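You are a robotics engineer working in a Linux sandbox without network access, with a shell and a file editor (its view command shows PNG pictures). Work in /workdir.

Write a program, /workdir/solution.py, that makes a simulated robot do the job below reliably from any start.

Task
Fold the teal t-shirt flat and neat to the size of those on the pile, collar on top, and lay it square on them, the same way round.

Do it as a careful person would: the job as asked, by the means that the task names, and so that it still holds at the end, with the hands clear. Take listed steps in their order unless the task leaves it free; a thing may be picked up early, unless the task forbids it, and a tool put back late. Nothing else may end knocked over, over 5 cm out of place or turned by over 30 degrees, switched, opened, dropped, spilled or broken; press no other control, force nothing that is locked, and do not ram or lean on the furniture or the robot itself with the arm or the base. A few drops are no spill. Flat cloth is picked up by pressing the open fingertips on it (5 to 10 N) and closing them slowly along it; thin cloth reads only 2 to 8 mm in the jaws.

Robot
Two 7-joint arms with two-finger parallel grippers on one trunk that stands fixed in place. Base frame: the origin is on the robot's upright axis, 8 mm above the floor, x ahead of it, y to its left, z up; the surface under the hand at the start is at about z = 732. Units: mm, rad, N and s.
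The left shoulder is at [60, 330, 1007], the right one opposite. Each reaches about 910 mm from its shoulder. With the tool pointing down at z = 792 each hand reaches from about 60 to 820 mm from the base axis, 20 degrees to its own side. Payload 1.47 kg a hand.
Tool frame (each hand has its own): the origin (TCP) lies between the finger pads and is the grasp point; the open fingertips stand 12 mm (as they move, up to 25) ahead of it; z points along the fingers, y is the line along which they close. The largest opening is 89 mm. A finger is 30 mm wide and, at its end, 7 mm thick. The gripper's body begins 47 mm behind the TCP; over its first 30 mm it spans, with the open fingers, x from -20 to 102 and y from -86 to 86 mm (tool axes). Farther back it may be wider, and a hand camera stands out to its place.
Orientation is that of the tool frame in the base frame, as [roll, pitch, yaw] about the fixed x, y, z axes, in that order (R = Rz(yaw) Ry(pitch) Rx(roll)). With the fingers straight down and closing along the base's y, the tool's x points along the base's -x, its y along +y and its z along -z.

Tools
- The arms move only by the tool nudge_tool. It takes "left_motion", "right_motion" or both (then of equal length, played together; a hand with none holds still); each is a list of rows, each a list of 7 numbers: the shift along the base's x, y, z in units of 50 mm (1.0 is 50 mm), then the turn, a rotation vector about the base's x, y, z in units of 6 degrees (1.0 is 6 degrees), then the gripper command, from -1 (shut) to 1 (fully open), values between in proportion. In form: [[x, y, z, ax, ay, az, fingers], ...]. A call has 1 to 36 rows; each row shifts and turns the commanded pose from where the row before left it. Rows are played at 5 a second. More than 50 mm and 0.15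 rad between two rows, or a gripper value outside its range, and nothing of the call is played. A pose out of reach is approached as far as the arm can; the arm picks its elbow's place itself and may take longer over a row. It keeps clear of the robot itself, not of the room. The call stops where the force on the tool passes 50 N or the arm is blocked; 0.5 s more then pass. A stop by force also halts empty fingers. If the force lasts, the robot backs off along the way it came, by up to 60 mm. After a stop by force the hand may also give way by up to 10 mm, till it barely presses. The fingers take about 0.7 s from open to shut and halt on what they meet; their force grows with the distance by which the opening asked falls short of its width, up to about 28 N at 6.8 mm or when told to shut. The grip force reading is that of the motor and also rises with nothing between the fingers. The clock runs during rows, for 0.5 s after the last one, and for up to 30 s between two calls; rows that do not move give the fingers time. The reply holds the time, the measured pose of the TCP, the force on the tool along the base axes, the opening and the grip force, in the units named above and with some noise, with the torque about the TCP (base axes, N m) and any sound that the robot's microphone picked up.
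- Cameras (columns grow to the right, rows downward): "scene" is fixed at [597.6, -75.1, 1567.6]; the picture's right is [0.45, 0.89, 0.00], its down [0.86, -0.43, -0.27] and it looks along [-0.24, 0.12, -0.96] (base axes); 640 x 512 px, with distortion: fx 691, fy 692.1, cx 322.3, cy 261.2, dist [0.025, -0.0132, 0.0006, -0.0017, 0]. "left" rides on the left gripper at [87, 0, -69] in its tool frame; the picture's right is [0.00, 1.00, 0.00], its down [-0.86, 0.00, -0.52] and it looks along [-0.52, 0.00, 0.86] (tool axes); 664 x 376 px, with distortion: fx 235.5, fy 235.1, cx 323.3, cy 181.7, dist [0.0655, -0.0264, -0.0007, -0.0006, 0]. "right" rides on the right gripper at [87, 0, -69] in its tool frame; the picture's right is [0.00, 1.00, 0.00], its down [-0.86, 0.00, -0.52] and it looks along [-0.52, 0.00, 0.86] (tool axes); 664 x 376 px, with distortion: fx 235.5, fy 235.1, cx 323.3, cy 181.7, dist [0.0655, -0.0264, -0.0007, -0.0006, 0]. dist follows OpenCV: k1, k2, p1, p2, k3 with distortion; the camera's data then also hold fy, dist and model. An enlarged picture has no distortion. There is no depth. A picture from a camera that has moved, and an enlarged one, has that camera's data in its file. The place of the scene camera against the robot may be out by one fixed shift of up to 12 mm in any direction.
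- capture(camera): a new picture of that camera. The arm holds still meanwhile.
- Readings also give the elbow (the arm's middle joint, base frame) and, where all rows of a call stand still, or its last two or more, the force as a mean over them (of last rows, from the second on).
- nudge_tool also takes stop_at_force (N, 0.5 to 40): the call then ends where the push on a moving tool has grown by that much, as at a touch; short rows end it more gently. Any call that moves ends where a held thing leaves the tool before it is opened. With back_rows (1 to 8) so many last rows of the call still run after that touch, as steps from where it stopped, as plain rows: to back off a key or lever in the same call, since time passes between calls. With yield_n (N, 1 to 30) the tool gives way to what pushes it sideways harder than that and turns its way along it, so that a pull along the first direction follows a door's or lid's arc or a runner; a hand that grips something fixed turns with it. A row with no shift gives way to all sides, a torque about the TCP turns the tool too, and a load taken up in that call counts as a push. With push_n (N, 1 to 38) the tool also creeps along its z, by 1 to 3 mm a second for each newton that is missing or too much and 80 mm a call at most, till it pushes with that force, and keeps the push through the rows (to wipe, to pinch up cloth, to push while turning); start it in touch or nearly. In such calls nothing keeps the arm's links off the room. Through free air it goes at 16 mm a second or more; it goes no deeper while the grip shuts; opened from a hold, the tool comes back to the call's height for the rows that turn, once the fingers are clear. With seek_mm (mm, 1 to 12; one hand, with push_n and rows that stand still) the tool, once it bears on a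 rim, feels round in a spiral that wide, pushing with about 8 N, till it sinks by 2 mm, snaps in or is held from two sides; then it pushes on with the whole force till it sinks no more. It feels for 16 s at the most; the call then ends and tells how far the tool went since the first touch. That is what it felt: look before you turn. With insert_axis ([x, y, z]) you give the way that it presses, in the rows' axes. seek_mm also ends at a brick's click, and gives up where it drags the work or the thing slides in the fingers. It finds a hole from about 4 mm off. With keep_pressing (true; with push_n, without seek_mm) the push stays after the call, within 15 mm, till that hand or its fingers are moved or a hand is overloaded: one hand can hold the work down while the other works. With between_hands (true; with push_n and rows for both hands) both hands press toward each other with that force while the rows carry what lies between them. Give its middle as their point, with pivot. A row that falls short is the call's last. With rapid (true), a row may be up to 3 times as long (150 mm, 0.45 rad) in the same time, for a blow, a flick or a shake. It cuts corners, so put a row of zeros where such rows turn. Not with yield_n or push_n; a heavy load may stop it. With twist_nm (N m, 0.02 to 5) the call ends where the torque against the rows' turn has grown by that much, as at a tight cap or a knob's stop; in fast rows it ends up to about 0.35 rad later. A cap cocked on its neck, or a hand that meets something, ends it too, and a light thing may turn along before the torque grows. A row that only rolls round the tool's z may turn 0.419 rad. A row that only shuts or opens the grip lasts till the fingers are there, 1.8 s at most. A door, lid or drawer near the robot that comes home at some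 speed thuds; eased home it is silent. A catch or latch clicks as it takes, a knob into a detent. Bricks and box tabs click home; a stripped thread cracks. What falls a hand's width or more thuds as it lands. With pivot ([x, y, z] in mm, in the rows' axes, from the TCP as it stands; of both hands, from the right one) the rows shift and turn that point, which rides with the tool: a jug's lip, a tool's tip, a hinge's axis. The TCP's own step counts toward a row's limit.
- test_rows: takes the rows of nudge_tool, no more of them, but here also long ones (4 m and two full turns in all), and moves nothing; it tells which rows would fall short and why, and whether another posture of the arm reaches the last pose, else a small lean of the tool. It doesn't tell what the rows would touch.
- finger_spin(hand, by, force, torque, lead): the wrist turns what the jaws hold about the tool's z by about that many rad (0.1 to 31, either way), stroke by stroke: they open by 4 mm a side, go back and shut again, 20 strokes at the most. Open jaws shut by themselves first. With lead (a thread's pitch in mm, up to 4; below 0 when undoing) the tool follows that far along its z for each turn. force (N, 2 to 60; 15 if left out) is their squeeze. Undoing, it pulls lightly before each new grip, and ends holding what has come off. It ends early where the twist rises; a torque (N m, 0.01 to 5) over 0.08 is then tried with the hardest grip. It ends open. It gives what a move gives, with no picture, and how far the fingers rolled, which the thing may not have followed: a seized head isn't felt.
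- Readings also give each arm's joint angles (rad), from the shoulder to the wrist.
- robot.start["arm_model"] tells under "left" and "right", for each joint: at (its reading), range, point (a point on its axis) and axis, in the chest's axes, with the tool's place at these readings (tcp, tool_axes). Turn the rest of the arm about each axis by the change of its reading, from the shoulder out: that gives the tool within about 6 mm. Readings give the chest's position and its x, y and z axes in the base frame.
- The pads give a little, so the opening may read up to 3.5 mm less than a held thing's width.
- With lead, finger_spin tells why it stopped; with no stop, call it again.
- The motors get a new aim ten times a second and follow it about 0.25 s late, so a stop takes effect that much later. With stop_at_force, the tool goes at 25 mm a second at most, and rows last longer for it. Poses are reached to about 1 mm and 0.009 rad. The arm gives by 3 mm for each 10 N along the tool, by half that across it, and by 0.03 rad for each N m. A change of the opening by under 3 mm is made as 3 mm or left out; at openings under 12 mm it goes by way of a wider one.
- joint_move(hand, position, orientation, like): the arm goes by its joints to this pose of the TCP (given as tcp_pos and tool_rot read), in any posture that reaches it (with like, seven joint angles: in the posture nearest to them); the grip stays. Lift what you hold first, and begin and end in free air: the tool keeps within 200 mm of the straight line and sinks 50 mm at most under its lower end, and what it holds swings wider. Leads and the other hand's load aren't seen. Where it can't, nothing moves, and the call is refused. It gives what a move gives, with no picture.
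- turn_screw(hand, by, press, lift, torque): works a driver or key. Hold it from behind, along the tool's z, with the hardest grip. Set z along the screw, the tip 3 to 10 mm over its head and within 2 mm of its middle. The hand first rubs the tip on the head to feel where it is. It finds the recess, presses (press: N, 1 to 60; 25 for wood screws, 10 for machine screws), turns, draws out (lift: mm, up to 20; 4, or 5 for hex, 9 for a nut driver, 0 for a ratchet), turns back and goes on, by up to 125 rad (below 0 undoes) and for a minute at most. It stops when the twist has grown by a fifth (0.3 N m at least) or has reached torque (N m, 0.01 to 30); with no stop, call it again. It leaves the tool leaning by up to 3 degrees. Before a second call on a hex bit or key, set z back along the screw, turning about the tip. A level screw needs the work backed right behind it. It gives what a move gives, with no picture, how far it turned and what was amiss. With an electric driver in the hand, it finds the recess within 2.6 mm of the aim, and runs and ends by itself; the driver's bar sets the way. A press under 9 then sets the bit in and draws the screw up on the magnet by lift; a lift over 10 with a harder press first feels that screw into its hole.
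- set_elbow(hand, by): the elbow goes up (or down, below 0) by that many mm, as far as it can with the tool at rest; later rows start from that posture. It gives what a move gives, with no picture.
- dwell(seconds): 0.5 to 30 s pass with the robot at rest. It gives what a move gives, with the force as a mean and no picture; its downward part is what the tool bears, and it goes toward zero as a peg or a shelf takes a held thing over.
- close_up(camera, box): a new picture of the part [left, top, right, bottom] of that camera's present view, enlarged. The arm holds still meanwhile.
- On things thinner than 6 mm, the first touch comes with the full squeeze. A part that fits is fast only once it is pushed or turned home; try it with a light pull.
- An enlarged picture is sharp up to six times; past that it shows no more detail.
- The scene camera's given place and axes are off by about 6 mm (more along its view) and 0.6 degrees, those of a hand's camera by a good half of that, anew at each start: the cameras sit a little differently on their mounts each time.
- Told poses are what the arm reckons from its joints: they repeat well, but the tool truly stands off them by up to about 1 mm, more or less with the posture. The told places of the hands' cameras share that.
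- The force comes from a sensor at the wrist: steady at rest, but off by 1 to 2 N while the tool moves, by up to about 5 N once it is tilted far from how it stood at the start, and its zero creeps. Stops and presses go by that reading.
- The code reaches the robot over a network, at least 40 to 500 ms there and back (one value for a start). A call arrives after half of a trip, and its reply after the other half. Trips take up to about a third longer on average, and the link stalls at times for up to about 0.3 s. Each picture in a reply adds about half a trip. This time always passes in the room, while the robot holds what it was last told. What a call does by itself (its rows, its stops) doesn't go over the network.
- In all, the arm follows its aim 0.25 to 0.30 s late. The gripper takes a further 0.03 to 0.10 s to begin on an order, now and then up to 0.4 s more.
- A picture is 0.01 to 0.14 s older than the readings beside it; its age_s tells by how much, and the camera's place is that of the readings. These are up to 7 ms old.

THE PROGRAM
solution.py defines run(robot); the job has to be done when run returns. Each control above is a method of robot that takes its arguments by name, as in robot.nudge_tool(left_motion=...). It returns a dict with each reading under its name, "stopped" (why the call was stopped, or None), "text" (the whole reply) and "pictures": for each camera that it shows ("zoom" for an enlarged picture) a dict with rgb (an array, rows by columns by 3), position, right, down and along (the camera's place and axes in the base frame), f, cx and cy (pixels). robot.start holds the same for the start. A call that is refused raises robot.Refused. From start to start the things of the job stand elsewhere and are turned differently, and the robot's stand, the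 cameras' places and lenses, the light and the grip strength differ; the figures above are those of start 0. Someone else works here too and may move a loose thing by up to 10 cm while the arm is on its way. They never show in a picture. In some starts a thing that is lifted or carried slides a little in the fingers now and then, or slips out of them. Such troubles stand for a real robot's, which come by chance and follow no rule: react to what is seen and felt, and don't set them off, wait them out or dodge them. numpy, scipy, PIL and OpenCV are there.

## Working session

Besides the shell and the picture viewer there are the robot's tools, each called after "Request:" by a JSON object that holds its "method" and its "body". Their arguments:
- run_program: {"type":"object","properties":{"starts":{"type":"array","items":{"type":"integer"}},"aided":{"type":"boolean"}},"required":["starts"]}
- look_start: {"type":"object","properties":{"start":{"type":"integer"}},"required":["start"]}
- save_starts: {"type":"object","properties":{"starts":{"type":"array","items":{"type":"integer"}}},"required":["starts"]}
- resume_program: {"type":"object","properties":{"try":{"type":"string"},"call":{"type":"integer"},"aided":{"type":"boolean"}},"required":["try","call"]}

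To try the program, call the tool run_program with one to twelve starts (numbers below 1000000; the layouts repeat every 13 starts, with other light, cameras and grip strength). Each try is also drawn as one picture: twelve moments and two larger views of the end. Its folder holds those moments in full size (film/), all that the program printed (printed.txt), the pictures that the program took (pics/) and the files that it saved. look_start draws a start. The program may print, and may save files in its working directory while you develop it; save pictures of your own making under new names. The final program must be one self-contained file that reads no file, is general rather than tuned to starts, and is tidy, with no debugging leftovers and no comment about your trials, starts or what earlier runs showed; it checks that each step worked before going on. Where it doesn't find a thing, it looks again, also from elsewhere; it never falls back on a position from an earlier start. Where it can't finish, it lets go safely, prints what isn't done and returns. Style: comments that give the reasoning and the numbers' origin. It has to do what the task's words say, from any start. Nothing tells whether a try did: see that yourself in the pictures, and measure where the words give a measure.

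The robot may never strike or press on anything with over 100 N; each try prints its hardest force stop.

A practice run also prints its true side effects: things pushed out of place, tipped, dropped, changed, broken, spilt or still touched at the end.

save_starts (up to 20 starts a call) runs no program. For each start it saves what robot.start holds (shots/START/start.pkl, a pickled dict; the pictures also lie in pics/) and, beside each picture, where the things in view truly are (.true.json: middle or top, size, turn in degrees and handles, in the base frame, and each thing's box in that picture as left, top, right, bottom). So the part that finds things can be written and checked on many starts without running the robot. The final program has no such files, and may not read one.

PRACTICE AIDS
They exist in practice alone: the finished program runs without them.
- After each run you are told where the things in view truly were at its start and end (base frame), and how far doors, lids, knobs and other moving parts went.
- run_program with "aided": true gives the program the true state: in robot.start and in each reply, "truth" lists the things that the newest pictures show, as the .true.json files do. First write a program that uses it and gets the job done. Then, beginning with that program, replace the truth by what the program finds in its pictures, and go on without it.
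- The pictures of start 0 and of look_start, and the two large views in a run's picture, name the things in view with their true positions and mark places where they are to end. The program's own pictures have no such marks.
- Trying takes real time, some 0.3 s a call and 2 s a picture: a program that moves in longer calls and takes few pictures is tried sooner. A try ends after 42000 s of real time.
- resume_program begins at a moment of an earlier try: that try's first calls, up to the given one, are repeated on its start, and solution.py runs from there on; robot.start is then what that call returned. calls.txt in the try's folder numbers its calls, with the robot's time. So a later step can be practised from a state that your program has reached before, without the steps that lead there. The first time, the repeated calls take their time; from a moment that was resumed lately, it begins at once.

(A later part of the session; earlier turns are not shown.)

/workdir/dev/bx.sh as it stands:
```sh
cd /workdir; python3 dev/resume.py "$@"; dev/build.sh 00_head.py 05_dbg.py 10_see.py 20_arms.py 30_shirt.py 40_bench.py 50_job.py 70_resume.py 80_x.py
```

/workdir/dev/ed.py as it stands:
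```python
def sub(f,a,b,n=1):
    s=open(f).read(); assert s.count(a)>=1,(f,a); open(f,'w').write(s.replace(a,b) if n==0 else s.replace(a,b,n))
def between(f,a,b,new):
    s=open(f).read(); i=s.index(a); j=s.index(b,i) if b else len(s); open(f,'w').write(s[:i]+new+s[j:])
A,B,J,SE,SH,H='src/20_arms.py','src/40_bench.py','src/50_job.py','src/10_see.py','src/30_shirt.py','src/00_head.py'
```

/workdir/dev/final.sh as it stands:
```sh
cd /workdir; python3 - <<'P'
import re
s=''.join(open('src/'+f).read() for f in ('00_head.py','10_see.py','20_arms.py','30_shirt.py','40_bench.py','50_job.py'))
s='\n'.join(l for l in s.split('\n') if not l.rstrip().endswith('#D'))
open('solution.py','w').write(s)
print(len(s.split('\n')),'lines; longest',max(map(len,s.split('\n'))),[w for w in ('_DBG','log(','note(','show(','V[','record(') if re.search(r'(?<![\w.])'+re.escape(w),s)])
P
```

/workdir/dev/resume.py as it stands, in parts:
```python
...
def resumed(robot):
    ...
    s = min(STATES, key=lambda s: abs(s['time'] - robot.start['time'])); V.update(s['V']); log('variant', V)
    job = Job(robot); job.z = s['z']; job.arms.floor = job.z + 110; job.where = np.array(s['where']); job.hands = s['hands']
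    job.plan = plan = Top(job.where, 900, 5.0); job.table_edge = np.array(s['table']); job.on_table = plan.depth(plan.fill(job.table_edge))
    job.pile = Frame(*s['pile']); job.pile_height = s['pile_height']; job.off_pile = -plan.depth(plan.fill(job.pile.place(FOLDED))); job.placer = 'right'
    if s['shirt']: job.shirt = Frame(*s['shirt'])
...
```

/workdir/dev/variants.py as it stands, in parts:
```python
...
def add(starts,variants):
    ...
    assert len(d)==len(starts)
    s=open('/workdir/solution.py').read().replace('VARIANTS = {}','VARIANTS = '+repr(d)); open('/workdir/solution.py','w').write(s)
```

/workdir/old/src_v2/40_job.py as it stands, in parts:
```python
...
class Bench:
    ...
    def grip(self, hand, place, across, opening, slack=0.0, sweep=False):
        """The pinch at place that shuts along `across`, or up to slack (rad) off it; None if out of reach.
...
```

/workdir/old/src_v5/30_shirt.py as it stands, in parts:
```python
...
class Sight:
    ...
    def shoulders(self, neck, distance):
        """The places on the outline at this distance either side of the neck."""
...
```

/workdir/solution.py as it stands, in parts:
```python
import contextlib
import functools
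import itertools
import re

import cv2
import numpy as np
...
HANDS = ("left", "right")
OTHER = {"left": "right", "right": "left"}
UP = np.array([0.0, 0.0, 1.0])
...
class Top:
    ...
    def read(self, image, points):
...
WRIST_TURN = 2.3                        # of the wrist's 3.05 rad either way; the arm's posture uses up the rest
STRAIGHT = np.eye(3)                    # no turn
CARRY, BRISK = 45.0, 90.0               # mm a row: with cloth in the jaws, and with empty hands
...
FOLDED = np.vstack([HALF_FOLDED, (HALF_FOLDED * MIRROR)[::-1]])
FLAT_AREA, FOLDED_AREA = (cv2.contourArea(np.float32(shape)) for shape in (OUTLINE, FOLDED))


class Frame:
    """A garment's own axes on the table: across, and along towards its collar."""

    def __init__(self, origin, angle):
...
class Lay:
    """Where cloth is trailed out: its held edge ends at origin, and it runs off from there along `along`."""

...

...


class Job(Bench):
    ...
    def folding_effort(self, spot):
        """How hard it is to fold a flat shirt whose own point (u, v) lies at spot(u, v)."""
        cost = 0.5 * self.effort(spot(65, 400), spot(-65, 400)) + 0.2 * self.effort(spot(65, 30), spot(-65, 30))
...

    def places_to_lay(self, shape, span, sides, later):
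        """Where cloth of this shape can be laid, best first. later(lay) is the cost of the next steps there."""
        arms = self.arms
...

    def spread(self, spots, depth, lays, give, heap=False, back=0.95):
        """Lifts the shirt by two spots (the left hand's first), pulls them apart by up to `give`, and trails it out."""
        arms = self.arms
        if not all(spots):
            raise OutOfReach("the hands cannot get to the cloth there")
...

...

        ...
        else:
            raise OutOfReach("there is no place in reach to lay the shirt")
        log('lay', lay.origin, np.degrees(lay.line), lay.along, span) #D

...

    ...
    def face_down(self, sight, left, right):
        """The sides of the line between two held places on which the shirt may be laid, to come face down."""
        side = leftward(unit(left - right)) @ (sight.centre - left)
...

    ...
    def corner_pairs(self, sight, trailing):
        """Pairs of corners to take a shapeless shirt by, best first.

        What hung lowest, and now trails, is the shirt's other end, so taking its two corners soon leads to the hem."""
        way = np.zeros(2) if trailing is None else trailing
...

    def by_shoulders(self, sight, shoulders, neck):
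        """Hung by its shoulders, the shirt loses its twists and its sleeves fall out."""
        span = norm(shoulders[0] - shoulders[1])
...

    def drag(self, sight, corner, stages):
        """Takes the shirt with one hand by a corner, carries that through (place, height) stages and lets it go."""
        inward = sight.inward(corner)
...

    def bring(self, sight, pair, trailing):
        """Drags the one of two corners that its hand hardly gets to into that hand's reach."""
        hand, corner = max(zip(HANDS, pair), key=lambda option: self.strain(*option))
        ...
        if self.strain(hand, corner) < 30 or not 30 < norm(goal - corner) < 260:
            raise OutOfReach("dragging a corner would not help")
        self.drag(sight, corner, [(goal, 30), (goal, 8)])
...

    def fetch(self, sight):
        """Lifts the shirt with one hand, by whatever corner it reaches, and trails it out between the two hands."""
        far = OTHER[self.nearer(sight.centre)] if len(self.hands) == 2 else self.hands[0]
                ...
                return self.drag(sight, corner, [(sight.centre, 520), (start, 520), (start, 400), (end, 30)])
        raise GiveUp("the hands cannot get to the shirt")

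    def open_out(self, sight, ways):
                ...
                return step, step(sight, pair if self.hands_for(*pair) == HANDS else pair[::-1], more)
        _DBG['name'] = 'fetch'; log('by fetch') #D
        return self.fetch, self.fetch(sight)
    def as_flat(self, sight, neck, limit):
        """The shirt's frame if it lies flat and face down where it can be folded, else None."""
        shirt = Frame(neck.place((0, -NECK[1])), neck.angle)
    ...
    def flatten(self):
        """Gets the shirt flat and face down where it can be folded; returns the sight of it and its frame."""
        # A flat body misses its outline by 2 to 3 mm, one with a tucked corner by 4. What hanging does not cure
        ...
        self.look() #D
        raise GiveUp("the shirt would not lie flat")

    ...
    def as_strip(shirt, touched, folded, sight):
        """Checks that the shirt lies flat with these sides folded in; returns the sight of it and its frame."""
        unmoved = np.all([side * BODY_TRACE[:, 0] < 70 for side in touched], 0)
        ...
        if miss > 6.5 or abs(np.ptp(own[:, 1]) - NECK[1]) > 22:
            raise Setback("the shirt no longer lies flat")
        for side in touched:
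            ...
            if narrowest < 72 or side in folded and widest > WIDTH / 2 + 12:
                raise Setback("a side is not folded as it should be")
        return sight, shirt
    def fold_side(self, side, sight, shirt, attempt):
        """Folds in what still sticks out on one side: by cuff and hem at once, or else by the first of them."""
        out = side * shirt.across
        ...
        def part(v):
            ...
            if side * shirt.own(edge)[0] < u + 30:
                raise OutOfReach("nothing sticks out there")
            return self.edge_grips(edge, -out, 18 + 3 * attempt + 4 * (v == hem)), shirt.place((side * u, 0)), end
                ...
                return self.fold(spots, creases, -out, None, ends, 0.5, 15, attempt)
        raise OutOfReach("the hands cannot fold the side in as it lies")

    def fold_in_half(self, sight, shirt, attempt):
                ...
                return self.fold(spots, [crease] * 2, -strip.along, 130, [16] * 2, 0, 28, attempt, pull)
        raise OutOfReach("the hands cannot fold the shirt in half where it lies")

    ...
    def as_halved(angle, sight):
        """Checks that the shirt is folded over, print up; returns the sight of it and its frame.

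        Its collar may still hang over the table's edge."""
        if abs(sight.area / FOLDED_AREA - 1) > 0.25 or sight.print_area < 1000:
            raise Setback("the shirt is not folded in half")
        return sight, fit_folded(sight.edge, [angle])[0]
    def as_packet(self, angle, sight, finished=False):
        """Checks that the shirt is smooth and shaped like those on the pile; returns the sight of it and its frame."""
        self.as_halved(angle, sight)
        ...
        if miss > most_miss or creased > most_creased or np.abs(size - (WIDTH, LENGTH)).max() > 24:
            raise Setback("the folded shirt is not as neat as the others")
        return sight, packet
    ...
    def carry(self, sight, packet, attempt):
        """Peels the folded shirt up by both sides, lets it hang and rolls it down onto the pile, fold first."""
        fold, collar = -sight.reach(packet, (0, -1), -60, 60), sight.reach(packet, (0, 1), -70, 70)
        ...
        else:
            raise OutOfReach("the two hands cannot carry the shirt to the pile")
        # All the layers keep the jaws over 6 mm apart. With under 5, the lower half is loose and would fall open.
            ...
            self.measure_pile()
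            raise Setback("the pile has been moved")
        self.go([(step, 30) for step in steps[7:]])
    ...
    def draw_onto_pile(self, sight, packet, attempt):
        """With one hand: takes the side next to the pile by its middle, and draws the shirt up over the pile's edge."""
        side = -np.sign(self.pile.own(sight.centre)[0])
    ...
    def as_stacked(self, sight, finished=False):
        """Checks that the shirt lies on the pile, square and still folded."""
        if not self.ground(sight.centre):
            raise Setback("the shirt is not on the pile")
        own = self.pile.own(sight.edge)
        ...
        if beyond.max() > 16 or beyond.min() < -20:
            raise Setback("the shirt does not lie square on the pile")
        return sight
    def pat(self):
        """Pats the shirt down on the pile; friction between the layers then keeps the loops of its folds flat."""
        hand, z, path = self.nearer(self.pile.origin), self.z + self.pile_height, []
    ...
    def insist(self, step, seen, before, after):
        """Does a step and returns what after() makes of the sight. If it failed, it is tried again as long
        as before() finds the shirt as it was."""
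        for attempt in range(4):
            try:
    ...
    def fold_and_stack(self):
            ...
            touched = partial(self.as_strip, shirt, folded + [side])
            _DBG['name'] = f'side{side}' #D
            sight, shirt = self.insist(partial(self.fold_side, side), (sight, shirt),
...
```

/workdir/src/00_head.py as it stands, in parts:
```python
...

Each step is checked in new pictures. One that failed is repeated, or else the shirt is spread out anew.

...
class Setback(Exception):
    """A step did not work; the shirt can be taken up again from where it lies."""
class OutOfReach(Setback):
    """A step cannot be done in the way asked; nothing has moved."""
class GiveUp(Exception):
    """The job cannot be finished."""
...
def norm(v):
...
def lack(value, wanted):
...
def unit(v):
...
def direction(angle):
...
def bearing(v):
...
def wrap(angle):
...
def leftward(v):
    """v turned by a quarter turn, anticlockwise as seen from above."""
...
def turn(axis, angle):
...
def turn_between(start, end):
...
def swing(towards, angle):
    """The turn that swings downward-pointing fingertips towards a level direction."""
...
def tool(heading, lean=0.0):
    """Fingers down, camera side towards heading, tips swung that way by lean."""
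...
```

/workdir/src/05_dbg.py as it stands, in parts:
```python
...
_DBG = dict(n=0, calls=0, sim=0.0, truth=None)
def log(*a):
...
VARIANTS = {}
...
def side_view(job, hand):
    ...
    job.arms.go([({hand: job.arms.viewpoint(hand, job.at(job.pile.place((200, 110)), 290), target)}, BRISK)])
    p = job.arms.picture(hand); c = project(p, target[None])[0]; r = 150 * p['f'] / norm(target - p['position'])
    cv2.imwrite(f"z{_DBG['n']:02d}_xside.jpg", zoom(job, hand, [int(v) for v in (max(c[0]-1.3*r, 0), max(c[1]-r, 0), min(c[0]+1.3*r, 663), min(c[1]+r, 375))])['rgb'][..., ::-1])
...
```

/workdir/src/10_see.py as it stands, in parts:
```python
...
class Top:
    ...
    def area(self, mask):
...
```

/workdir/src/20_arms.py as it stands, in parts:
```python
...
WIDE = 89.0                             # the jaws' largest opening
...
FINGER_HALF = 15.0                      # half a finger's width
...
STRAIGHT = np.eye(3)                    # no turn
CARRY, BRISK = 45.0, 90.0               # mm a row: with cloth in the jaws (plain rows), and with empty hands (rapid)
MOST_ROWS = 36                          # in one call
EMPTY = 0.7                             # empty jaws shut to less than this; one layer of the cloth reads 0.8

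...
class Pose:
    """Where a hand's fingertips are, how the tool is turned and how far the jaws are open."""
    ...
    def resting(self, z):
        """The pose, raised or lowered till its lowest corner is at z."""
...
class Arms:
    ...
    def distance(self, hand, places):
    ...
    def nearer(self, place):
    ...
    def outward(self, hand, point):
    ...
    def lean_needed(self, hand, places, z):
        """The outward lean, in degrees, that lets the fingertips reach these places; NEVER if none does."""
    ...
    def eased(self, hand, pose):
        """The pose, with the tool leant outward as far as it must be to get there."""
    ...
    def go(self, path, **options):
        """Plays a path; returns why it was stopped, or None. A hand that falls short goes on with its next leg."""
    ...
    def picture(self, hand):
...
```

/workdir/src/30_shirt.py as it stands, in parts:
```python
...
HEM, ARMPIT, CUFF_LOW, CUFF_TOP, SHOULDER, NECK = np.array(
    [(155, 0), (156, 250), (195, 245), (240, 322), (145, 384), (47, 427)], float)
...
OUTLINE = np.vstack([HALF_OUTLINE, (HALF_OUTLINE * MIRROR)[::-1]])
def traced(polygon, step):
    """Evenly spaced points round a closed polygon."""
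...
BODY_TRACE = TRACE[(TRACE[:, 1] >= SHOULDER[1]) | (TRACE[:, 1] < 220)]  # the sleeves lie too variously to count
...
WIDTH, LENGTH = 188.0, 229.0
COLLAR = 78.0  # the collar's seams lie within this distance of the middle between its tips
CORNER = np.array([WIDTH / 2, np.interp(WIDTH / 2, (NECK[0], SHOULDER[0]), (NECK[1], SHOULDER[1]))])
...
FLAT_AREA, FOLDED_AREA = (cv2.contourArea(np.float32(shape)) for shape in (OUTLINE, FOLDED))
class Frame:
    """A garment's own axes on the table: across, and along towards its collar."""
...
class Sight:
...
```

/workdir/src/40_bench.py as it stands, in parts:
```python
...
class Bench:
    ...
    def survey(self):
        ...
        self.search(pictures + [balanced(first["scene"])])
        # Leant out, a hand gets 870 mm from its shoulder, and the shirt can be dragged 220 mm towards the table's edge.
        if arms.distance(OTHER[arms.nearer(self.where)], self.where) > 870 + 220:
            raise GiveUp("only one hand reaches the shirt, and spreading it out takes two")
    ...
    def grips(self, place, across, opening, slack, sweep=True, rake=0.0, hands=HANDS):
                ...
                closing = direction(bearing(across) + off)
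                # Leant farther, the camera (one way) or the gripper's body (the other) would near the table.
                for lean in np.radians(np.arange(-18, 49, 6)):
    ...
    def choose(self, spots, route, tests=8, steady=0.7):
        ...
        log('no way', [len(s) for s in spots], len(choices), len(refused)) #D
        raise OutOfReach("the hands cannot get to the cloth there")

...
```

```bash
cd /workdir && cat > src/50_job.py <<'P'
# -------------------------------------------------------------------- the job

V = dict(one=False, redo=False, mess=None, tries=3) #D
CREASE = WIDTH / 2 - 6  # where a side is folded; the loop of the fold adds 6 mm
RAKE = 0.25             # lifts the inner finger by the folded shirt's thickness, 13 mm over a 50 mm opening
SIDE_SPOTS = np.array([(HEM[0], 35), (225, 310)])  # about where the hands take a side: at the hem and at the cuff


class Lay:
    """Where cloth is trailed out: its held edge ends at origin, and it runs off from there along `along`."""

    def __init__(self, origin, line, side):
        # line points from the right hand to the left; the cloth lies to its left (side 1) or right (-1).
        self.origin, self.line = origin, line
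        self.along = direction(line + side * np.pi / 2)

    def place(self, left, back):
        return self.origin + np.multiply.outer(back, self.along) + np.multiply.outer(left, direction(self.line))


def arch(start, shift, top, end, change=(0, 0, 0)):
    """The steps that carry cloth over a crease and down to the height `end`, while the tool turns by `change`."""
    shape = (0.03, 0.3), (0.15, 0.7), (0.35, 1), (0.65, 1), (0.85, 0.7), (0.97, 0.3), (1, 0)  # half an ellipse
    return [(start + share * shift, rise * top + (1 - rise) * end * (share > 0.5), turn(change, min(1, 1.5 * share)))
            for share, rise in shape]


class Job(Bench):
    leeway = 1.0  # a factor on the limits for neatness; it grows each time the job is begun anew

    # Spreading the shirt out

    def folding_effort(self, spot):
        """How hard it is to fold a flat shirt whose own point (u, v) lies at spot(u, v)."""
        # The shoulders weigh most: they need both hands at once, while a side can be folded in two goes.
        cost = 0.5 * self.effort(spot(65, 400), spot(-65, 400)) + 0.2 * self.effort(spot(65, 30), spot(-65, 30))
        for side in (1, -1):
            hem, cuff = (spot(side * u, v) for u, v in SIDE_SPOTS)
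            cost += 0.3 * np.minimum(self.effort(hem, cuff), 400 + self.effort(hem) + self.effort(cuff))
            cost += lack(self.off_pile(cuff), 100) ** 2 / 50 + lack(self.on_table(cuff), 30)  # room for a finger
        return cost

    def places_to_lay(self, shape, span, sides, later):
        """Where cloth of this shape can be laid, best first. later(lay) is the cost of the next steps there."""
        arms = self.arms
        depth = shape[:, 1].max()
        cover = traced(shape, 45)
        cover = np.vstack([cover, (cover + cover.mean(0)) / 2])
        places = self.plan.xy[::3, ::3].reshape(-1, 2)
        places = places[(self.room(places) > -15) & (self.effort(places) < 200)]
        found = []
        for line, side in itertools.product(np.radians(np.arange(20, 161, 10)), sides):
            lay = Lay(places, line, side)
            # Trailed cloth lands within about 50 mm of its aim, so it is kept that far from the pile and the edge.
            under = Lay(places[:, None], line, side).place(*cover.T)
            margin = self.on_table(under).min(1)
            cost = later(lay) + 3 * lack(self.off_pile(under).min(1), 55)
            cost += 0.6 * lack(margin, 45) + lack(margin, 5) ** 2 / 10
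            # The hands should stand upright, in the middle of their reach, and side by side.
            ends, starts = ([lay.place(u, back) for u in (span / 2, -span / 2)] for back in (0, 0.95 * depth + 25))
            for hand, end, start in zip(HANDS, ends, starts):
                cost += 0.5 * arms.lean_needed(hand, end, self.z) + 0.1 * arms.lean_needed(hand, start, self.z + depth)
                cost += np.abs(arms.distance(hand, end) - 520) / 100
            cost += 200 * lack(self.abreast(*starts), 0.35) + 60 * (1 - self.abreast(*ends))
            found.append((cost.min(), Lay(places[np.argmin(cost)], line, side)))
        found.sort(key=lambda option: option[0])
        log('lays', [(int(c), int(np.degrees(l.line)), int(np.sign(l.along[0]))) for c, l in found[:5]]) #D
        return [lay for cost, lay in found[:6] if cost < 600]

    def spread(self, spots, depth, lays, give, run, heap=False):
        """Lifts the shirt by two spots (the left hand's first), pulls them apart by up to `give`, and trails it out.

        It hangs `depth` deep and is trailed over `run`. Returns the direction in which it then lies."""
        arms = self.arms
        if not all(spots):
            raise OutOfReach("the hands cannot get to the cloth there")
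        left, right = (grips[0].place for grips in spots)
        span, middle, first = norm(left - right), (left + right) / 2, np.pi / 2 + wrap(bearing(left - right) - np.pi / 2)
        top = depth + 30

        def step(grip, centre, line, span, height):
            place = centre + (span if grip.hand == "left" else -span) / 2 * direction(line)
            return place, height, self.twisted(grip, place, line - first)

        def over(grip, back, span, height):
            return step(grip, lay.place(0, back), lay.line, span, height)

        def trail(grip, span):
            # The hands sink about as fast as they go on. Their last step goes back a little, or what
            # hangs ahead of the fingers would be tucked under.
            stages = (run, depth), (run - 0.37 * depth, 0.52 * depth), (run - 0.95 * depth + 65, 50), (-12, 35), (0, 7)
            return [over(grip, back, span, height) for back, height in stages]

        def route(_, grip):
            shift, twist = lay.place(0, run) - middle, lay.line - first
            lift = [step(grip, middle + shift * share, first + twist * share, span - 8, top * share ** 0.6)
                    for share in (0.33, 0.66, 1)]
            return [(grip.place, 25, STRAIGHT)] + lift + trail(grip, span)[1::2]

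        for lay in lays:
            with contextlib.suppress(OutOfReach):
                grips, steps = self.choose(spots, route, tests=4)
                break
        else:
            raise OutOfReach("there is no place in reach to lay the shirt")
        log('lay', lay.origin, np.degrees(lay.line), lay.along, span) #D

        def poses(both):
            return {hand: self.held(grip, *mine) for (hand, grip), mine in zip(grips.items(), both)}

        self.pinch(grips, steps, heap)
        self.go([(steps[0], 30)] + [(lifted, 60) for lifted in steps[1:4]])
        self.check_hold(HANDS)
        # 2.5 N pulls the edge straight. The hands run on a little, and a pinch lets go at about 6 N.
        widest = min(span + give, 520)  # from a corner of the hem to the other side's cuff
        arms.go([(poses(over(grip, run, widest, top) for grip in grips.values()), 4)], stop_at_force=2.5)
        self.check_hold(HANDS)
        taut = norm(np.subtract(*(arms.aim[hand].point + arms.aim[hand].rot @ grips[hand].spot for hand in HANDS)))
        log('span', taut - 10) #D
        path = [(poses(both), CARRY) for both in zip(*(trail(grip, taut - 10) for grip in grips.values()))]
        self.where = lay.place(0, depth / 2)
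        self.go(path + self.release(path[-1][0], [-lay.along] * 2, 22))
        return lay.along

    @staticmethod
    def face_down(sight, left, right):
        """The sides of the line between two held places on which the shirt may be laid, to come face down."""
        side = leftward(unit(left - right)) @ (sight.centre - left)
        if abs(side) < 90:  # it is still a heap, and may fall open either way
            return 1, -1
        return [-np.sign(side) if sight.print_area > PRINT_AREA / 6 else np.sign(side)]

    def by_corners(self, sight, corners, heap):
        spots = []
        for hand, corner in zip(HANDS, corners):
            inward = sight.inward(corner)
            spots.append(self.heap_grips(corner, inward, 16, hands=[hand]) if heap
                         else self.edge_grips(corner, inward, 30, 1.0, hands=[hand]))
        # Corners not much farther apart than the hem is long let the shirt hang at full length. Held wider,
        # as by its sleeves, it hangs less deep, and a heap's corners lie between the two.
        if not heap and norm(corners[0] - corners[1]) <= 2 * HEM[0] + 40:
            span, depth, shape = 2 * HEM[0] - 40, NECK[1], OUTLINE - (0, 15)
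        else:
            span, depth = (380, 370) if heap else (450, 350)
            shape = np.array([(-1, 0), (1, 0), (0.8, 1), (-0.8, 1)]) * (span / 2 + 30, depth - 20)
        lays = self.places_to_lay(shape, span, self.face_down(sight, *corners),
                                  lambda lay: 0.7 * self.effort(*(lay.place(u, depth - 50) for u in (150, -150))))
        return self.spread(spots, depth, lays, 260, 0.95 * depth, heap=True)

    @staticmethod
    def corner_pairs(sight, trailing):
        """Pairs of corners to take a shapeless shirt by, best first.

        What hung lowest, and now trails, is the shirt's other end, so taking its two corners soon leads to the hem."""
        way = np.zeros(2) if trailing is None else trailing
        pairs = sorted(itertools.combinations(sight.tips(), 2),
                       key=lambda pair: -norm(pair[0] - pair[1]) - sum(pair) @ way)
        if trailing is not None:
            pairs.insert(0, [sight.edge[np.argmax(sight.edge @ (way + side * leftward(way)))] for side in (0.8, -0.8)])
        return [(a, b) for a, b in pairs if norm(a - b) > 120][:6]  # two hands need that much room

    def by_shoulders(self, sight, shoulders, neck):
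        """Hung by its shoulders, the shirt loses its twists and its sleeves fall out."""
        span = norm(shoulders[0] - shoulders[1])
        depth = np.interp(span / 2, (NECK[0], CUFF_TOP[0]), (NECK[1], CUFF_TOP[1])) + 10  # its weight stretches it
        shape = (0, depth - 25) - np.clip(OUTLINE, (-HEM[0], 0), (HEM[0], NECK[1]))
        spots = [self.edge_grips(place, unit(neck.place((0, -330)) - place), 18, 1.0, hands=[hand])  # square to the seam
                 for hand, place in zip(HANDS, shoulders)]
        lays = self.places_to_lay(shape, span, self.face_down(sight, *shoulders),
                                  lambda lay: self.folding_effort(lambda u, v: lay.place(u, depth - 25 - v)))
        return self.spread(spots, depth, lays, 70, 1.06 * depth)  # a little dragging pulls it smooth

    def drag(self, sight, corner, stages):
        """Takes the shirt with one hand by a corner, carries that through (place, height) stages and lets it go."""
        inward = sight.inward(corner)
        grips, steps = self.choose([self.heap_grips(corner, inward, 22)],
                                   lambda _, grip: [(*stage, STRAIGHT) for stage in [(grip.place, 30)] + stages])
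        self.pinch(grips, steps, heap=True)
        self.where = (stages[-2][0] + stages[-1][0]) / 2 if len(stages) > 2 else sight.centre
        self.go([(step, CARRY) for step in steps] + self.release(steps[-1], [-inward], 0))

    def bring(self, sight, pair, trailing):
        """Drags the one of two corners that its hand hardly gets to into that hand's reach."""
        hand, corner = max(zip(HANDS, pair), key=lambda option: self.strain(*option))
        goal = self.free_place(corner, WIDE / 2, lambda places: 6 * self.strain(hand, places))
        log('bring', hand, corner, goal) #D
        # Dragged by more than half of its width, the shirt gathers into a rope.
        if self.strain(hand, corner) < 30 or not 30 < norm(goal - corner) < 260:
            raise OutOfReach("dragging a corner would not help")
        self.drag(sight, corner, [(goal, 30), (goal, 8)])
        return trailing

    def fetch(self, sight):
        """Lifts the shirt with one hand, by whatever corner it reaches, and trails it out between the two hands."""
        # It hangs 520 mm deep at most, and is laid out over half of that.
        far = OTHER[self.arms.nearer(sight.centre)]
        start = self.free_place(sight.centre, 90, lambda places: (
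            3 * self.strain(far, places) + 2 * np.abs(self.arms.distance(far, places) - 550)))
        end = self.free_place(sight.centre, 130, lambda places: (
            3 * self.effort(places, np.broadcast_to(start, places.shape)) + 5 * np.abs(norm(places - start) - 260)))
        log('fetch', start, end) #D
        for corner in sorted(sight.tips(), key=self.effort) + [sight.edge[0]]:
            if V['mess'] is not None: corner = sight.centre + V['mess']; V['mess'] = None; end = start #D
            with contextlib.suppress(OutOfReach):
                return self.drag(sight, corner, [(sight.centre, 520), (start, 520), (start, 400), (end, 30)])
        raise GiveUp("the hands cannot get to the shirt")

    def open_out(self, sight, ways):
        """Spreads the shirt in the first of these ways that is in reach; returns that way and where it then trails."""
        for step, pair, more in ways:
            _DBG['name'] = step.__name__.replace('by_', ''); log('by', _DBG['name']) #D
            with contextlib.suppress(OutOfReach):
                return step, step(sight, pair if self.hands_for(*pair) == HANDS else pair[::-1], more)
        _DBG['name'] = 'fetch'; log('by fetch') #D
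        return self.fetch, self.fetch(sight)

    def as_flat(self, sight, neck, limit):
        """The shirt's frame if it lies flat and face down where it can be folded, else None."""
        shirt = Frame(neck.place((0, -NECK[1])), neck.angle)
        borne = self.on_table(shirt.place(BODY_TRACE)) > 0  # what overhangs droops out of shape
        if borne.mean() < 0.6 or sight.print_area > PRINT_AREA / 10:
            return None
        shirt, miss = fit_outline(sight.edge, BODY_TRACE[borne], [shirt])
        body, effort = shirt.place(BODY_TRACE), self.folding_effort(lambda u, v: shirt.place((u, v)))
        log('flat?', miss, min(sight.reach(shirt, (side, 0), 200, 380) for side in (1, -1)), effort, sight.area, self.room(shirt.place(BODY_TRACE)).min()) #D
        clear = self.on_table(body).min() > -SIDE_SPOTS[0, 1] and self.off_pile(body).min() > 5
        return shirt if miss < limit and effort < 520 and clear else None  # shoulders out of reach cost more

    def flatten(self):
        """Gets the shirt flat and face down where it can be folded; returns the sight of it and its frame."""
        # A flat body misses its outline by 2 to 3 mm, one with a tucked corner by 4. What hanging does not cure
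        # is put up with in the end. A curled sleeve does no harm, as it ends up inside the folds.
        trailing, hung, failed, limit = None, 0, 0, 3.2
        for _ in range(16):
            sight, ways = self.look(4), []
            # Without its sleeves and a corner the shirt still covers three quarters of its area.
            if sight.area > 0.74 * FLAT_AREA and (neck := sight.neck()):
                if hung and (shirt := self.as_flat(sight, neck, limit)):
                    return sight, shirt
                trailing = -neck.along
                if hung < 2:
                    ways.append((self.by_shoulders, sight.beside(neck, 165), neck))  # just beyond the sleeves' seams
            ways += [(self.by_corners, pair, trailing is None) for pair in self.corner_pairs(sight, trailing)]
            if ways and trailing is not None:
                ways.insert(1, (self.bring, ways[0][1], trailing))
            if V['mess'] is not None: ways = [] #D
            try:
                step, trailing = self.open_out(sight, ways[max(failed - 1, 0):])  # after two failures, another way
                hung, failed = {self.by_shoulders: hung + 1, self.bring: hung}.get(step, 0), 0
                limit += 0.35 * (step == self.by_shoulders)
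            except Setback:
                log('setback', __import__('sys').exc_info()[1]) #D
                self.recover()
                trailing, failed = None, failed + 1
        self.look() #D
        raise GiveUp("the shirt would not lie flat")

    # Folding. A repeated attempt bites a little farther in and presses a little harder.

    def fold(self, spots, route, way, stroke, attempt):
        grips, steps = self.choose(spots, route)
        self.pinch(grips, steps, deeper=0.5 * attempt, least=1.7)  # a doubled edge reads 2 mm; less slips out
        self.go([(step, 35) for step in steps])
        self.go(self.release(steps[-1], [way] * 2, stroke))

    @staticmethod
    def as_strip(shirt, touched, folded, sight):
        """Checks that the shirt lies flat with these sides folded in; returns the sight of it and its frame."""
        unmoved = np.all([side * BODY_TRACE[:, 0] < CREASE - 18 for side in touched], 0)
        creases = [(side * CREASE, v) for side in folded for v in range(10, 400, 20)]
        shirt, miss = fit_outline(sight.edge, np.vstack([BODY_TRACE[unmoved], *creases]),
                                  [shirt, Frame(sight.centre - NECK[1] / 2 * shirt.along, shirt.angle)])
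        own = shirt.own(sight.edge)
        log('widths', miss, np.ptp(own[:, 1]), np.array([[sight.reach(shirt, (s, 0), v - 10, v + 10) for v in (15, 100, 200, 300, 385)] for s in (1, -1)])) #D
        if miss > 6.5 or abs(np.ptp(own[:, 1]) - NECK[1]) > SIZE_LIMIT:  # twice the miss of a flat body
            raise Setback("the shirt no longer lies flat")
        for side in touched:
            narrowest = min(sight.reach(shirt, (side, 0), v - 10, v + 10) for v in (100, 200, 300, 385))
            # The first crease may run 3 degrees askew, for the second is made parallel to it.
            widest = np.max(side * own[:, 0] - (len(folded) < 2) * 0.05 * (NECK[1] - own[:, 1]))
            if narrowest < WIDTH / 2 - SIZE_LIMIT or side in folded and 2 * widest > WIDTH + SIZE_LIMIT:
                raise Setback("a side is not folded as it should be")
        return sight, shirt

    def fold_side(self, side, sight, shirt, attempt):
        """Folds in what still sticks out on one side: by cuff and hem at once, or else by the first of them."""
        out = side * shirt.across
        own = shirt.own(sight.edge)
        # The cuff is taken just below its outermost point, and high enough for the shoulder to come along.
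        cuff = np.clip(own[np.argmax(side * own[:, 0] * (own[:, 1] > ARMPIT[1] - 20)), 1] - 10, 295, 345)
        hem = 45 + 8 * attempt
        other = sight.reach(shirt, (-side, 0), hem, hem + 20)
        second = other < HEM[0] - 25

        def spot(v):
            edge = sight.edge_along(shirt.place((0, v)), out)
            edge = edge - lack(self.on_table(edge), 12) * out  # what overhangs cannot be pinched
            log('side', shirt.own(edge).round()) #D
            if side * shirt.own(edge)[0] < landing(v)[0] + 30:
                raise OutOfReach("nothing sticks out there")
            return self.edge_grips(edge, -out, (22 if v == hem else 18) + 3 * attempt, 0.8)

        def landing(v):
            # The crease and the height of letting go. The second hem makes up for a wide first one, and
            # the second cuff is dropped from over the first, which a stroke would crumple.
            if v == hem:
                return CREASE - second * max(other - CREASE - 4, 0), 7
            return (CREASE - 2, 26) if second else (CREASE, 9)

        def route(number, grip):
            crease, end = landing(marks[number])
            # Jaws set askew bite deeper with one corner. On the way they come square, and tip over with the cloth.
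            skew = bearing(-out) - bearing(grip.closing)
            radius = side * shirt.own(grip.place)[0] - crease - FINGER_HALF * abs(np.sin(skew))
            tipped = swing(out, 0.5) @ tool(bearing(grip.shut.rot[:, 0]) + skew)
            # At half the height of a circle the cloth stays slack, and does not drag the shirt along.
            return arch(grip.place, -2 * radius * out, 15 + radius / 2, end, turn_between(grip.shut.rot, tipped))

        for marks in [(cuff, hem)] * (attempt < 3) + [(cuff,), (CUFF_LOW[1] + 25,), (hem,)]:
            with contextlib.suppress(OutOfReach):
                return self.fold([spot(v) for v in marks], route, -out, 15, attempt)
        raise OutOfReach("the hands cannot fold the side in as it lies")

    def fold_in_half(self, sight, shirt, attempt):
        """Carries the shoulders over onto the hem, which brings the collar's front on top."""
        def middle(v):
            reaches = [side * sight.reach(shirt, (side, 0), v - 30, v + 30) for side in (1, -1)]
            return shirt.place((np.mean(reaches), v))

        def shoulder(side):
            u = side * (sight.reach(strip, (side, 0), 360, 390) - FINGER_HALF - 4)
            return sight.edge_along(strip.place((u, 350)), strip.along)

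        def route(_, grip):
            radius = strip.own(grip.place)[1] - crease
            drawn = grip.place + draw * strip.along
            return ([(place, 20, STRAIGHT) for place in (grip.place, drawn) if draw]
                    + arch(drawn, -2 * radius * strip.along, 130, 16))

        strip = Frame(sight.edge_along(middle(60), -shirt.along), bearing(middle(350) - middle(60)))
        # The shoulders' corners are to meet the hem; the loop of the fold and the pinch take up 26 mm.
        crease = (sight.reach(strip, (0, 1), -70, 70) - (NECK[1] - CORNER[1]) - 26) / 2
        # Where the hands could not both get to the hem, they first draw the whole shirt on.
        best = min(range(0, 161, 40), key=lambda by: (
            by / 5 + self.effort(*strip.place([(72, by - 50), (-72, by - 50)])) ** 2 / 200))
        log('half', crease, best, [strip.own(shoulder(s)).round() for s in (1, -1)]) #D
        self.where = strip.place((0, 80 + best))
        spots = [self.edge_grips(shoulder(side), -strip.along, 26 + 3 * attempt, 1.15) for side in (1, -1)]
        for draw in (best, best / 2, best + 40, 0):
            with contextlib.suppress(OutOfReach):
                return self.fold(spots, route, -strip.along, 28, attempt)
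        raise OutOfReach("the hands cannot fold the shirt in half where it lies")

    @staticmethod
    def as_halved(angle, sight):
        """Checks that the shirt is folded over, print up; returns the sight of it and its frame.

        Its collar may still hang over the table's edge."""
        if abs(sight.area / FOLDED_AREA - 1) > 0.25 or sight.print_area < PRINT_AREA / 3:
            raise Setback("the shirt is not folded in half")
        return sight, fit_folded(sight.edge, [angle])[0]

    def as_packet(self, angle, sight, finished=False):
        """Checks that the shirt is smooth and shaped like those on the pile; returns the sight of it and its frame."""
        self.as_halved(angle, sight)
        packet, miss = fit_folded(sight.edge, [angle])
        size = np.ptp(packet.own(sight.edge), axis=0)
        # An edge this far inside the outline means that a lower layer sticks out too far.
        creased = sight.top.area(sight.creases(JUT_LIMIT) & (norm(sight.top.xy - packet.place((0, LENGTH / 2))) > COLLAR))
        log('size', size, miss, sight.print_area, creased) #D
        # A mean miss of two pixels passes, and so does one crease of 6 cm, whose shadow is 5 mm wide.
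        # Hanging from the hands and being patted smooths the shirt, so less is asked of it before that.
        most_miss, most_creased = np.multiply((4.4, 300) if finished else (5.6, 1200), self.leeway)
        if miss > most_miss or creased > most_creased or np.abs(size - (WIDTH, LENGTH)).max() > SIZE_LIMIT:
            raise Setback("the folded shirt is not as neat as the others")
        return sight, packet

    # Putting it on the pile

    def beside_pile(self, sight):
        """The place for the folded shirt next to the pile, with room for a hand between the two."""
        return self.pile.place((np.sign(self.pile.own(sight.centre)[0]) * (WIDTH + 90), -10))

    def turn_round(self, sight, packet):
        """Turns the folded shirt like the pile, at a place from where it can be put on it."""
        # Its corners sweep 145 mm. Two hands work best straight ahead of the trunk; one needs it next to the pile.
        if all(self.arms.distance(hand, self.pile.origin) < REACH + WIDTH / 2 for hand in HANDS):
            goal = self.free_place(sight.centre, 160, lambda places: norm(places - (540, -30)) ** 2 / 100)
        else:
            goal = self.free_place(self.beside_pile(sight), 160, lambda places: 0)
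        self.slide(sight, goal, wrap(self.pile.angle - packet.angle))

    def carry(self, sight, packet, attempt):
        """Peels the folded shirt up by both sides, lets it hang and rolls it down onto the pile, fold first."""
        fold, collar = -sight.reach(packet, (0, -1), -60, 60), sight.reach(packet, (0, 1), -70, 70)
        # The lower half is what the upper one and the fold's 15 mm leave over. The hands take it 35 mm from its hem.
        drop = NECK[1] - (collar - fold) - 15 - 35
        edges = [sight.edge_along(packet.place((0, fold + drop)), side * packet.across) for side in (1, -1)]
        packet = Frame(packet.place((packet.own(np.mean(edges, 0))[0], fold)), packet.angle)
        goal = Frame(self.pile.place((-2, (fold - collar) / 2 + 2)), self.pile.angle)
        twist, half, top = wrap(goal.angle - packet.angle), norm(edges[0] - edges[1]) / 2, self.pile_height
        log('packet', collar - fold, 2 * half, np.degrees(twist)) #D

        def route(_, grip):
            u = packet.own(grip.place)[0]
            u += np.sign(u) * 6  # keeps the cloth between the hands taut
            # Quarter circles about the fold: up from the table, and, a little slack, down onto the pile.
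            up = [(packet.place((u, drop * np.cos(a) + 25 * np.sin(a))), grip.z - self.z + 10 + drop * np.sin(a),
                   STRAIGHT) for a in (0.15, 0.6, 1.1)]
            first, last = packet.place((0, 20)), goal.place((0, -25))
            across = [(Frame(first + (last - first) * share, packet.angle + twist * share).place((u, 0)),
                       drop + top + 35, turn(UP, twist * share)) for share in (0, 0.33, 0.66, 1)]
            down = [(goal.place((u, drop * np.cos(a) - 25 * np.sin(a))), top + 8 + (drop - 50) * np.sin(a),
                     turn(UP, twist)) for a in (np.pi / 2, 1.1, 0.7, 0.35, 0.12, 0)]
            return up + across + down

        # To catch the lower half too, the hands bite as far in as they can without touching each other.
        for apart in range(92 if attempt else 104, 120, 6):
            with contextlib.suppress(OutOfReach):
                grips, steps = self.choose([self.edge_grips(edge, -side * packet.across, half - apart / 2, 0.4, rake=RAKE)
                                            for side, edge in zip((1, -1), edges)], route, steady=1.3)
                break
        else:
            raise OutOfReach("the two hands cannot carry the shirt to the pile")
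        # All the layers keep the jaws over 6 mm apart. With under 5, the lower half is loose and may fall open.
        self.pinch(grips, steps, layers=3, deeper=0.5 * attempt, least=5.6 if attempt < 2 else 4)
        self.go([(step, 35) for step in steps[:7]])
        self.check_hold(grips)
        if attempt < 2 and self.pile_moved(self.arms.picture(self.arms.nearer(goal.origin)), 12):
            back = [(step, 30) for step in steps[5::-1]]
            self.go(back + self.release(steps[0], [packet.across, -packet.across], 30, 44))
            self.measure_pile()
            raise Setback("the pile has been moved")
        self.go([(step, 30) for step in steps[7:]])
        self.where = self.pile.origin
        self.go(self.release(steps[-1], [goal.across, -goal.across], 30, 44))

    def draw_onto_pile(self, sight, packet, attempt):
        """With one hand: takes the side next to the pile by its middle, and draws the shirt up over the pile's edge."""
        side = -np.sign(self.pile.own(sight.centre)[0])
        beside = self.beside_pile(sight)
        if not self.ground(sight.centre) and norm(sight.centre - beside) > 30:
            self.slide(sight, beside, wrap(self.pile.angle - packet.angle))
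            sight, packet = self.as_packet(self.pile.angle, self.look())
        own = packet.own(sight.edge)
        packet = Frame(packet.place((own.min(0) + own.max(0)) / 2), packet.angle)
        edge = sight.edge_along(packet.place((0, -8)), side * packet.across)  # level with its centre of weight
        twist, way = turn(UP, wrap(self.pile.angle - packet.angle)), -side * self.pile.own(packet.origin)[0]
        # (way still to go, height over the pile): held this high, the cloth slides over the edge without pushing it.
        stages = (215, 40), (150, 45), (100, 55), (45, 58), (10, 38), (-8, 18), (-8, 8)

        def route(_, grip):
            u, v = packet.own(grip.place)
            return [(grip.place, grip.z - self.z + 20, STRAIGHT)] + [
                (self.pile.place((u - side * back, v)), self.pile_height + height, twist)
                for back, height in stages if back < way]

        grips, steps = self.choose([self.edge_grips(edge, -side * packet.across, 40, 0.3, rake=RAKE)], route)
        self.pinch(grips, steps, layers=3, deeper=0.5 * attempt, least=4)
        self.go([(step, 25) for step in steps])
        self.where = self.pile.origin
        self.go(self.release(steps[-1], [side * self.pile.across], 30, 44))

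    def stack(self, sight, packet, attempt):
        try:
            if V['one']: raise OutOfReach #D
            self.carry(sight, packet, attempt)
        except OutOfReach:
            self.draw_onto_pile(sight, packet, attempt)
        _DBG['name'] = 'placed' #D

    def as_stacked(self, sight, finished=False):
        """Checks that the shirt lies on the pile, square and still folded."""
        if not self.ground(sight.centre):
            raise Setback("the shirt is not on the pile")
        own = self.pile.own(sight.edge)
        log('placed', own.min(0), own.max(0), sight.area / np.ptp(own, axis=0).prod()) #D
        if _DBG['name'] == 'patted': side_view(self, self.arms.nearer(self.pile.origin)) #D
        if V['redo'] and _DBG['name'] == 'patted': V.update(redo=False); raise Setback('test') #D
        self.as_packet(self.pile.angle, sight, finished)
        beyond = np.array([own.max(0), -own.min(0)]) - (WIDTH / 2, LENGTH / 2)
        if beyond.max() > JUT_LIMIT + 1 or beyond.min() < -20:
            raise Setback("the shirt does not lie square on the pile")

    def pat(self):
        """Pats the shirt down on the pile; friction between the layers then keeps the loops of its folds flat."""
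        hand, z, path = self.arms.nearer(self.pile.origin), self.z + self.pile_height, []
        rot = tool(bearing(self.arms.outward(hand, self.pile.origin)))
        for v, u in itertools.product((45, -22, -87), (0, -63, 63)):  # from the collar to 3 cm within the edges
            pose = self.arms.eased(hand, Pose(np.append(self.pile.place((u, v)), z), rot, 20))
            # About 5 N squeezes the folded shirt to 10 mm. The pauses keep the fingers from cutting corners.
            high, low = ({hand: pose.resting(z + height)} for height in (50, 9))
            path += [(high, CARRY), (high, CARRY), (low, 21), (low, 21), (high, 21)]
        self.go(path)

    # The whole job

    def insist(self, step, seen, before, after):
        """Does a step and returns what after() makes of the sight.

        If it failed, it is tried again as long as before() finds the shirt as it was."""
        for attempt in range(4):
            try:
                step(*seen, attempt)
            except OutOfReach:
                raise
            except Setback:
                log('setback', __import__('sys').exc_info()[1]); _DBG['name'] = 'again' #D
                self.recover()
            sight = self.look()
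            try:
                return after(sight)
            except Setback as setback:
                log('setback', setback) #D
                trouble = setback
            try:
                seen = before(sight)
            except Setback:
                break
        raise trouble

    def fold_and_stack(self):
        sight, shirt = self.flatten()
        _DBG['shirt'] = (shirt.origin.tolist(), float(shirt.angle)) #D
        # A side that is hard to reach goes first, so that the other can make up for it.
        first = max((1, -1), key=lambda side: self.effort(*shirt.place(SIDE_SPOTS * (side, 1))) > 200)
        for *folded, side in ((first,), (first, -first)):
            touched = partial(self.as_strip, shirt, folded + [side])
            _DBG['name'] = f'side{side}' #D
            sight, shirt = self.insist(partial(self.fold_side, side), (sight, shirt),
                                       partial(touched, folded), partial(touched, folded + [side]))
        _DBG['name'] = 'half' #D
        halved = self.insist(self.fold_in_half, (sight, shirt), partial(self.as_strip, shirt, (1, -1), (1, -1)),
                             partial(self.as_halved, shirt.angle + np.pi))
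        self.turn_round(*halved)
        self.measure_pile()
        as_packet = partial(self.as_packet, self.pile.angle)
        turned = as_packet(self.look())
        _DBG['name'] = 'placed' #D
        self.insist(self.stack, turned, as_packet, self.as_stacked)
        self.pat()
        _DBG['name'] = 'patted' #D
        self.as_stacked(self.look(), finished=True)


def run(robot):
    V.update(VARIANTS.get(round(10 * robot.start['pictures']['scene']['position'][0]), {})); log('variant', V) #D
    job = Job(robot)
    try:
        job.survey()
        for _ in range(5):
            if _ == V['tries']: break #D
            try:
                return job.fold_and_stack()
            except Setback as setback:
                log('restart', setback); _DBG['name'] = 'restart' #D
                trouble = setback
                job.leeway += 0.1
                job.recover()
    except (Setback, GiveUp, robot.Refused) as reason:
        import traceback; log(traceback.format_exc()) #D
        trouble = reason
        job.let_go()
    print("The shirt is not neatly on the pile:", trouble)
P
grep -h '\] placed' runs/03[0-3]_*/log.txt | cut -d']' -f2- | awk '{$NF="";print}' | tr -d '[],' | awk '{printf "%s %s %s %s | ", $2,$3,$4,$5}'; echo; grep -h 'look' runs/033_*/log.txt | grep -E 'corners|half' | awk '{print $(NF-1)}' | sort -n | tail -22 | tr '\n' ' '
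```

```text
-90 -110 103 121 | -91 -111 102 121 | -113 -106 96 109 | -110 -110 96 103 | -110 -111 95 105 | -98 -113 105 118 | -98 -116 104 121 | -104 -121 99 114 | -102 -122 100 114 | -98 -118 101 111 | -98 -119 101 113 | -93 -111 101 116 | -94 -113 101 115 | -90 -115 115 111 | -98 -117 103 112 | -98 -118 103 111 | -103 -116 101 116 | -102 -118 100 116 | -105 -108 106 116 | -104 -110 105 116 | -100 -116 101 113 | -99 -116 102 114 | -96 -115 97 117 | -95 -118 94 120 | -100 -115 106 116 | -100 -117 105 118 | -107 -116 96 119 | -104 -119 94 122 | -99 -113 105 122 | -98 -115 104 123 | -106 -120 92 120 | -103 -122 88 123 | -97 -116 97 111 | -97 -118 96 113 | -88 -118 99 120 | -90 -120 98 123 | -90 -119 96 115 | -90 -123 95 120 | -101 -117 94 115 | -102 -121 93 120 | -91 -111 101 114 | -88 -109 106 105 | 
0.0 0.0 0.0 44.0 868.0 1396.0 1952.0 2208.0 2316.0 2468.0 2516.0 2572.0 2884.0 2980.0 2996.0 3132.0 3164.0 3172.0 3216.0 3340.0 3400.0 4080.0 
```

```bash
cd /workdir && python3 - <<'P'
import sys; sys.path.insert(0,'dev')
from ed import *
sub(H,"import functools\nimport itertools\nimport re\n","import itertools\nimport re\nfrom functools import partial\n")
sub(SH,'''for shape in (OUTLINE, FOLDED))
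''','''for shape in (OUTLINE, FOLDED))
PRINT_AREA = 3000.0  # the yellow print on the chest, by which the front is known

# What counts as neat: 25 mm on the size, of which a pixel is kept back, and 15 mm for what sticks out.
SIZE_LIMIT, JUT_LIMIT = 23.0, 15.0
''')
sub(A,'''STRAIGHT = np''','''REACH = 870.0                           # on the table, from under the shoulder, with the tool leant out
STRAIGHT = np''')
sub(B,'''        # Leant out, a hand gets 870 mm from its shoulder, and the shirt can be dragged 220 mm towards the table's edge.
''','''        # The nearer hand can bring the shirt some 220 mm closer to the other before the table ends.
''')
sub(B,"> 870 + 220","> REACH + 220")
sub(B,"the camera (one way) or the gripper's body (the other) would near","the camera (one way) or the wrist (the other) would near")
sub(A,"# empty jaws shut to less than this; one layer of the cloth reads 0.8","# empty jaws shut to less than this, jaws with any cloth in them do not")
sub(J,"if beyond.max() > JUT_LIMIT + 1 or beyond.min() < -20:","if beyond.max() > (JUT_LIMIT + 1) * self.leeway or beyond.min() < 3 - SIZE_LIMIT:")
s=open('dev/resume.py').read()
s=s.replace("job.on_table =","job.table_map =").replace("job.off_pile =","job.pile_map =").replace("; job.hands = s['hands']","")
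open('dev/resume.py','w').write(s)
P
cat > dev/lint.py <<'P'
import ast,re,sys,builtins,symtable
s=open('/workdir/solution.py').read(); t=ast.parse(s)
words=re.findall(r'\w+',re.sub(r'#.*','',s))
from collections import Counter; c=Counter(words)
for n in ast.walk(t):
    if isinstance(n,(ast.FunctionDef,ast.ClassDef)) and c[n.name]<2 and n.name not in('run',): print('unused def',n.name)
    if isinstance(n,ast.Name) and isinstance(n.ctx,ast.Store) and c[n.id]<2: print('unused',n.id,n.lineno)
    if isinstance(n,ast.Attribute) and isinstance(n.ctx,ast.Store) and len(re.findall(r'\.'+n.attr+r'\b',s))<2: print('unused attr',n.attr)
    if isinstance(n,ast.FunctionDef):
        st={m.id for m in ast.walk(n) if isinstance(m,ast.Name) and isinstance(m.ctx,ast.Store)}|{a.arg for a in n.args.args}
        ld={m.id for m in ast.walk(n) if isinstance(m,ast.Name) and isinstance(m.ctx,ast.Load)}
        if st-ld-{'_'}: print('unused in',n.name,st-ld-{'_'})
top=symtable.symtable(s,'s','exec'); G={x.get_name() for x in top.get_symbols() if x.is_assigned() or x.is_imported()}
def walk(tb):
    for x in tb.get_symbols():
        if x.is_global() and x.get_name() not in G and not hasattr(builtins,x.get_name()): print('undefined',x.get_name(),tb.get_name())
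    for ch in tb.get_children(): walk(ch)
walk(top)
defs={n.name for n in ast.walk(t) if isinstance(n,ast.FunctionDef)}|{n.attr for n in ast.walk(t) if isinstance(n,ast.Attribute) and isinstance(n.ctx,ast.Store)}|{'leeway'}
for m in set(re.findall(r'\b(?:self|arms|sight|job|top|grip)\.(\w+)',re.sub(r'#.*|""".*?"""','',s))):
    if m not in defs: print('unknown attr',m)
for i,l in enumerate(s.split('\n')):
    if len(l)>120: print(i+1,len(l),l.strip()[:130])
P
bash dev/final.sh; python3 dev/lint.py; cat dev/m.sh dev/ms.sh
```

```text
1697 lines; longest 122 []
1242 121 span, middle, first = norm(left - right), (left + right) / 2, np.pi / 2 + wrap(bearing(left - right) - np.pi / 2)
1329 121 spots = [self.edge_grips(place, unit(neck.place((0, -330)) - place), 18, 1.0, hands=[hand])  # square to the seam
1519 122 creased = sight.top.area(sight.creases(JUT_LIMIT) & (norm(sight.top.xy - packet.place((0, LENGTH / 2))) > COLLAR))
1568 122 grips, steps = self.choose([self.edge_grips(edge, -side * packet.across, half - apart / 2, 0.4, rake=RAKE)
bash /workdir/dev/b3.sh; for s in "$@"; do (mkdir -p /tmp/m/$s; cd /tmp/m/$s; rm -f *; OMP_NUM_THREADS=1 python3 /workdir/dev/t_m.py $s) & done; wait
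for s in "$@"; do echo "== $s $(grep -E "\] lay " /tmp/m/$s/log.txt | tail -1 | cut -c18-60) $(grep -E "no way|\] placed " /tmp/m/$s/log.txt | cut -c18-60 | tail -3 | tr '\n' ' ') $(grep -oE "\] grips [0-9.]+" /tmp/m/$s/log.txt | awk '{print $3}' | tr '\n' ' ')"; done
```

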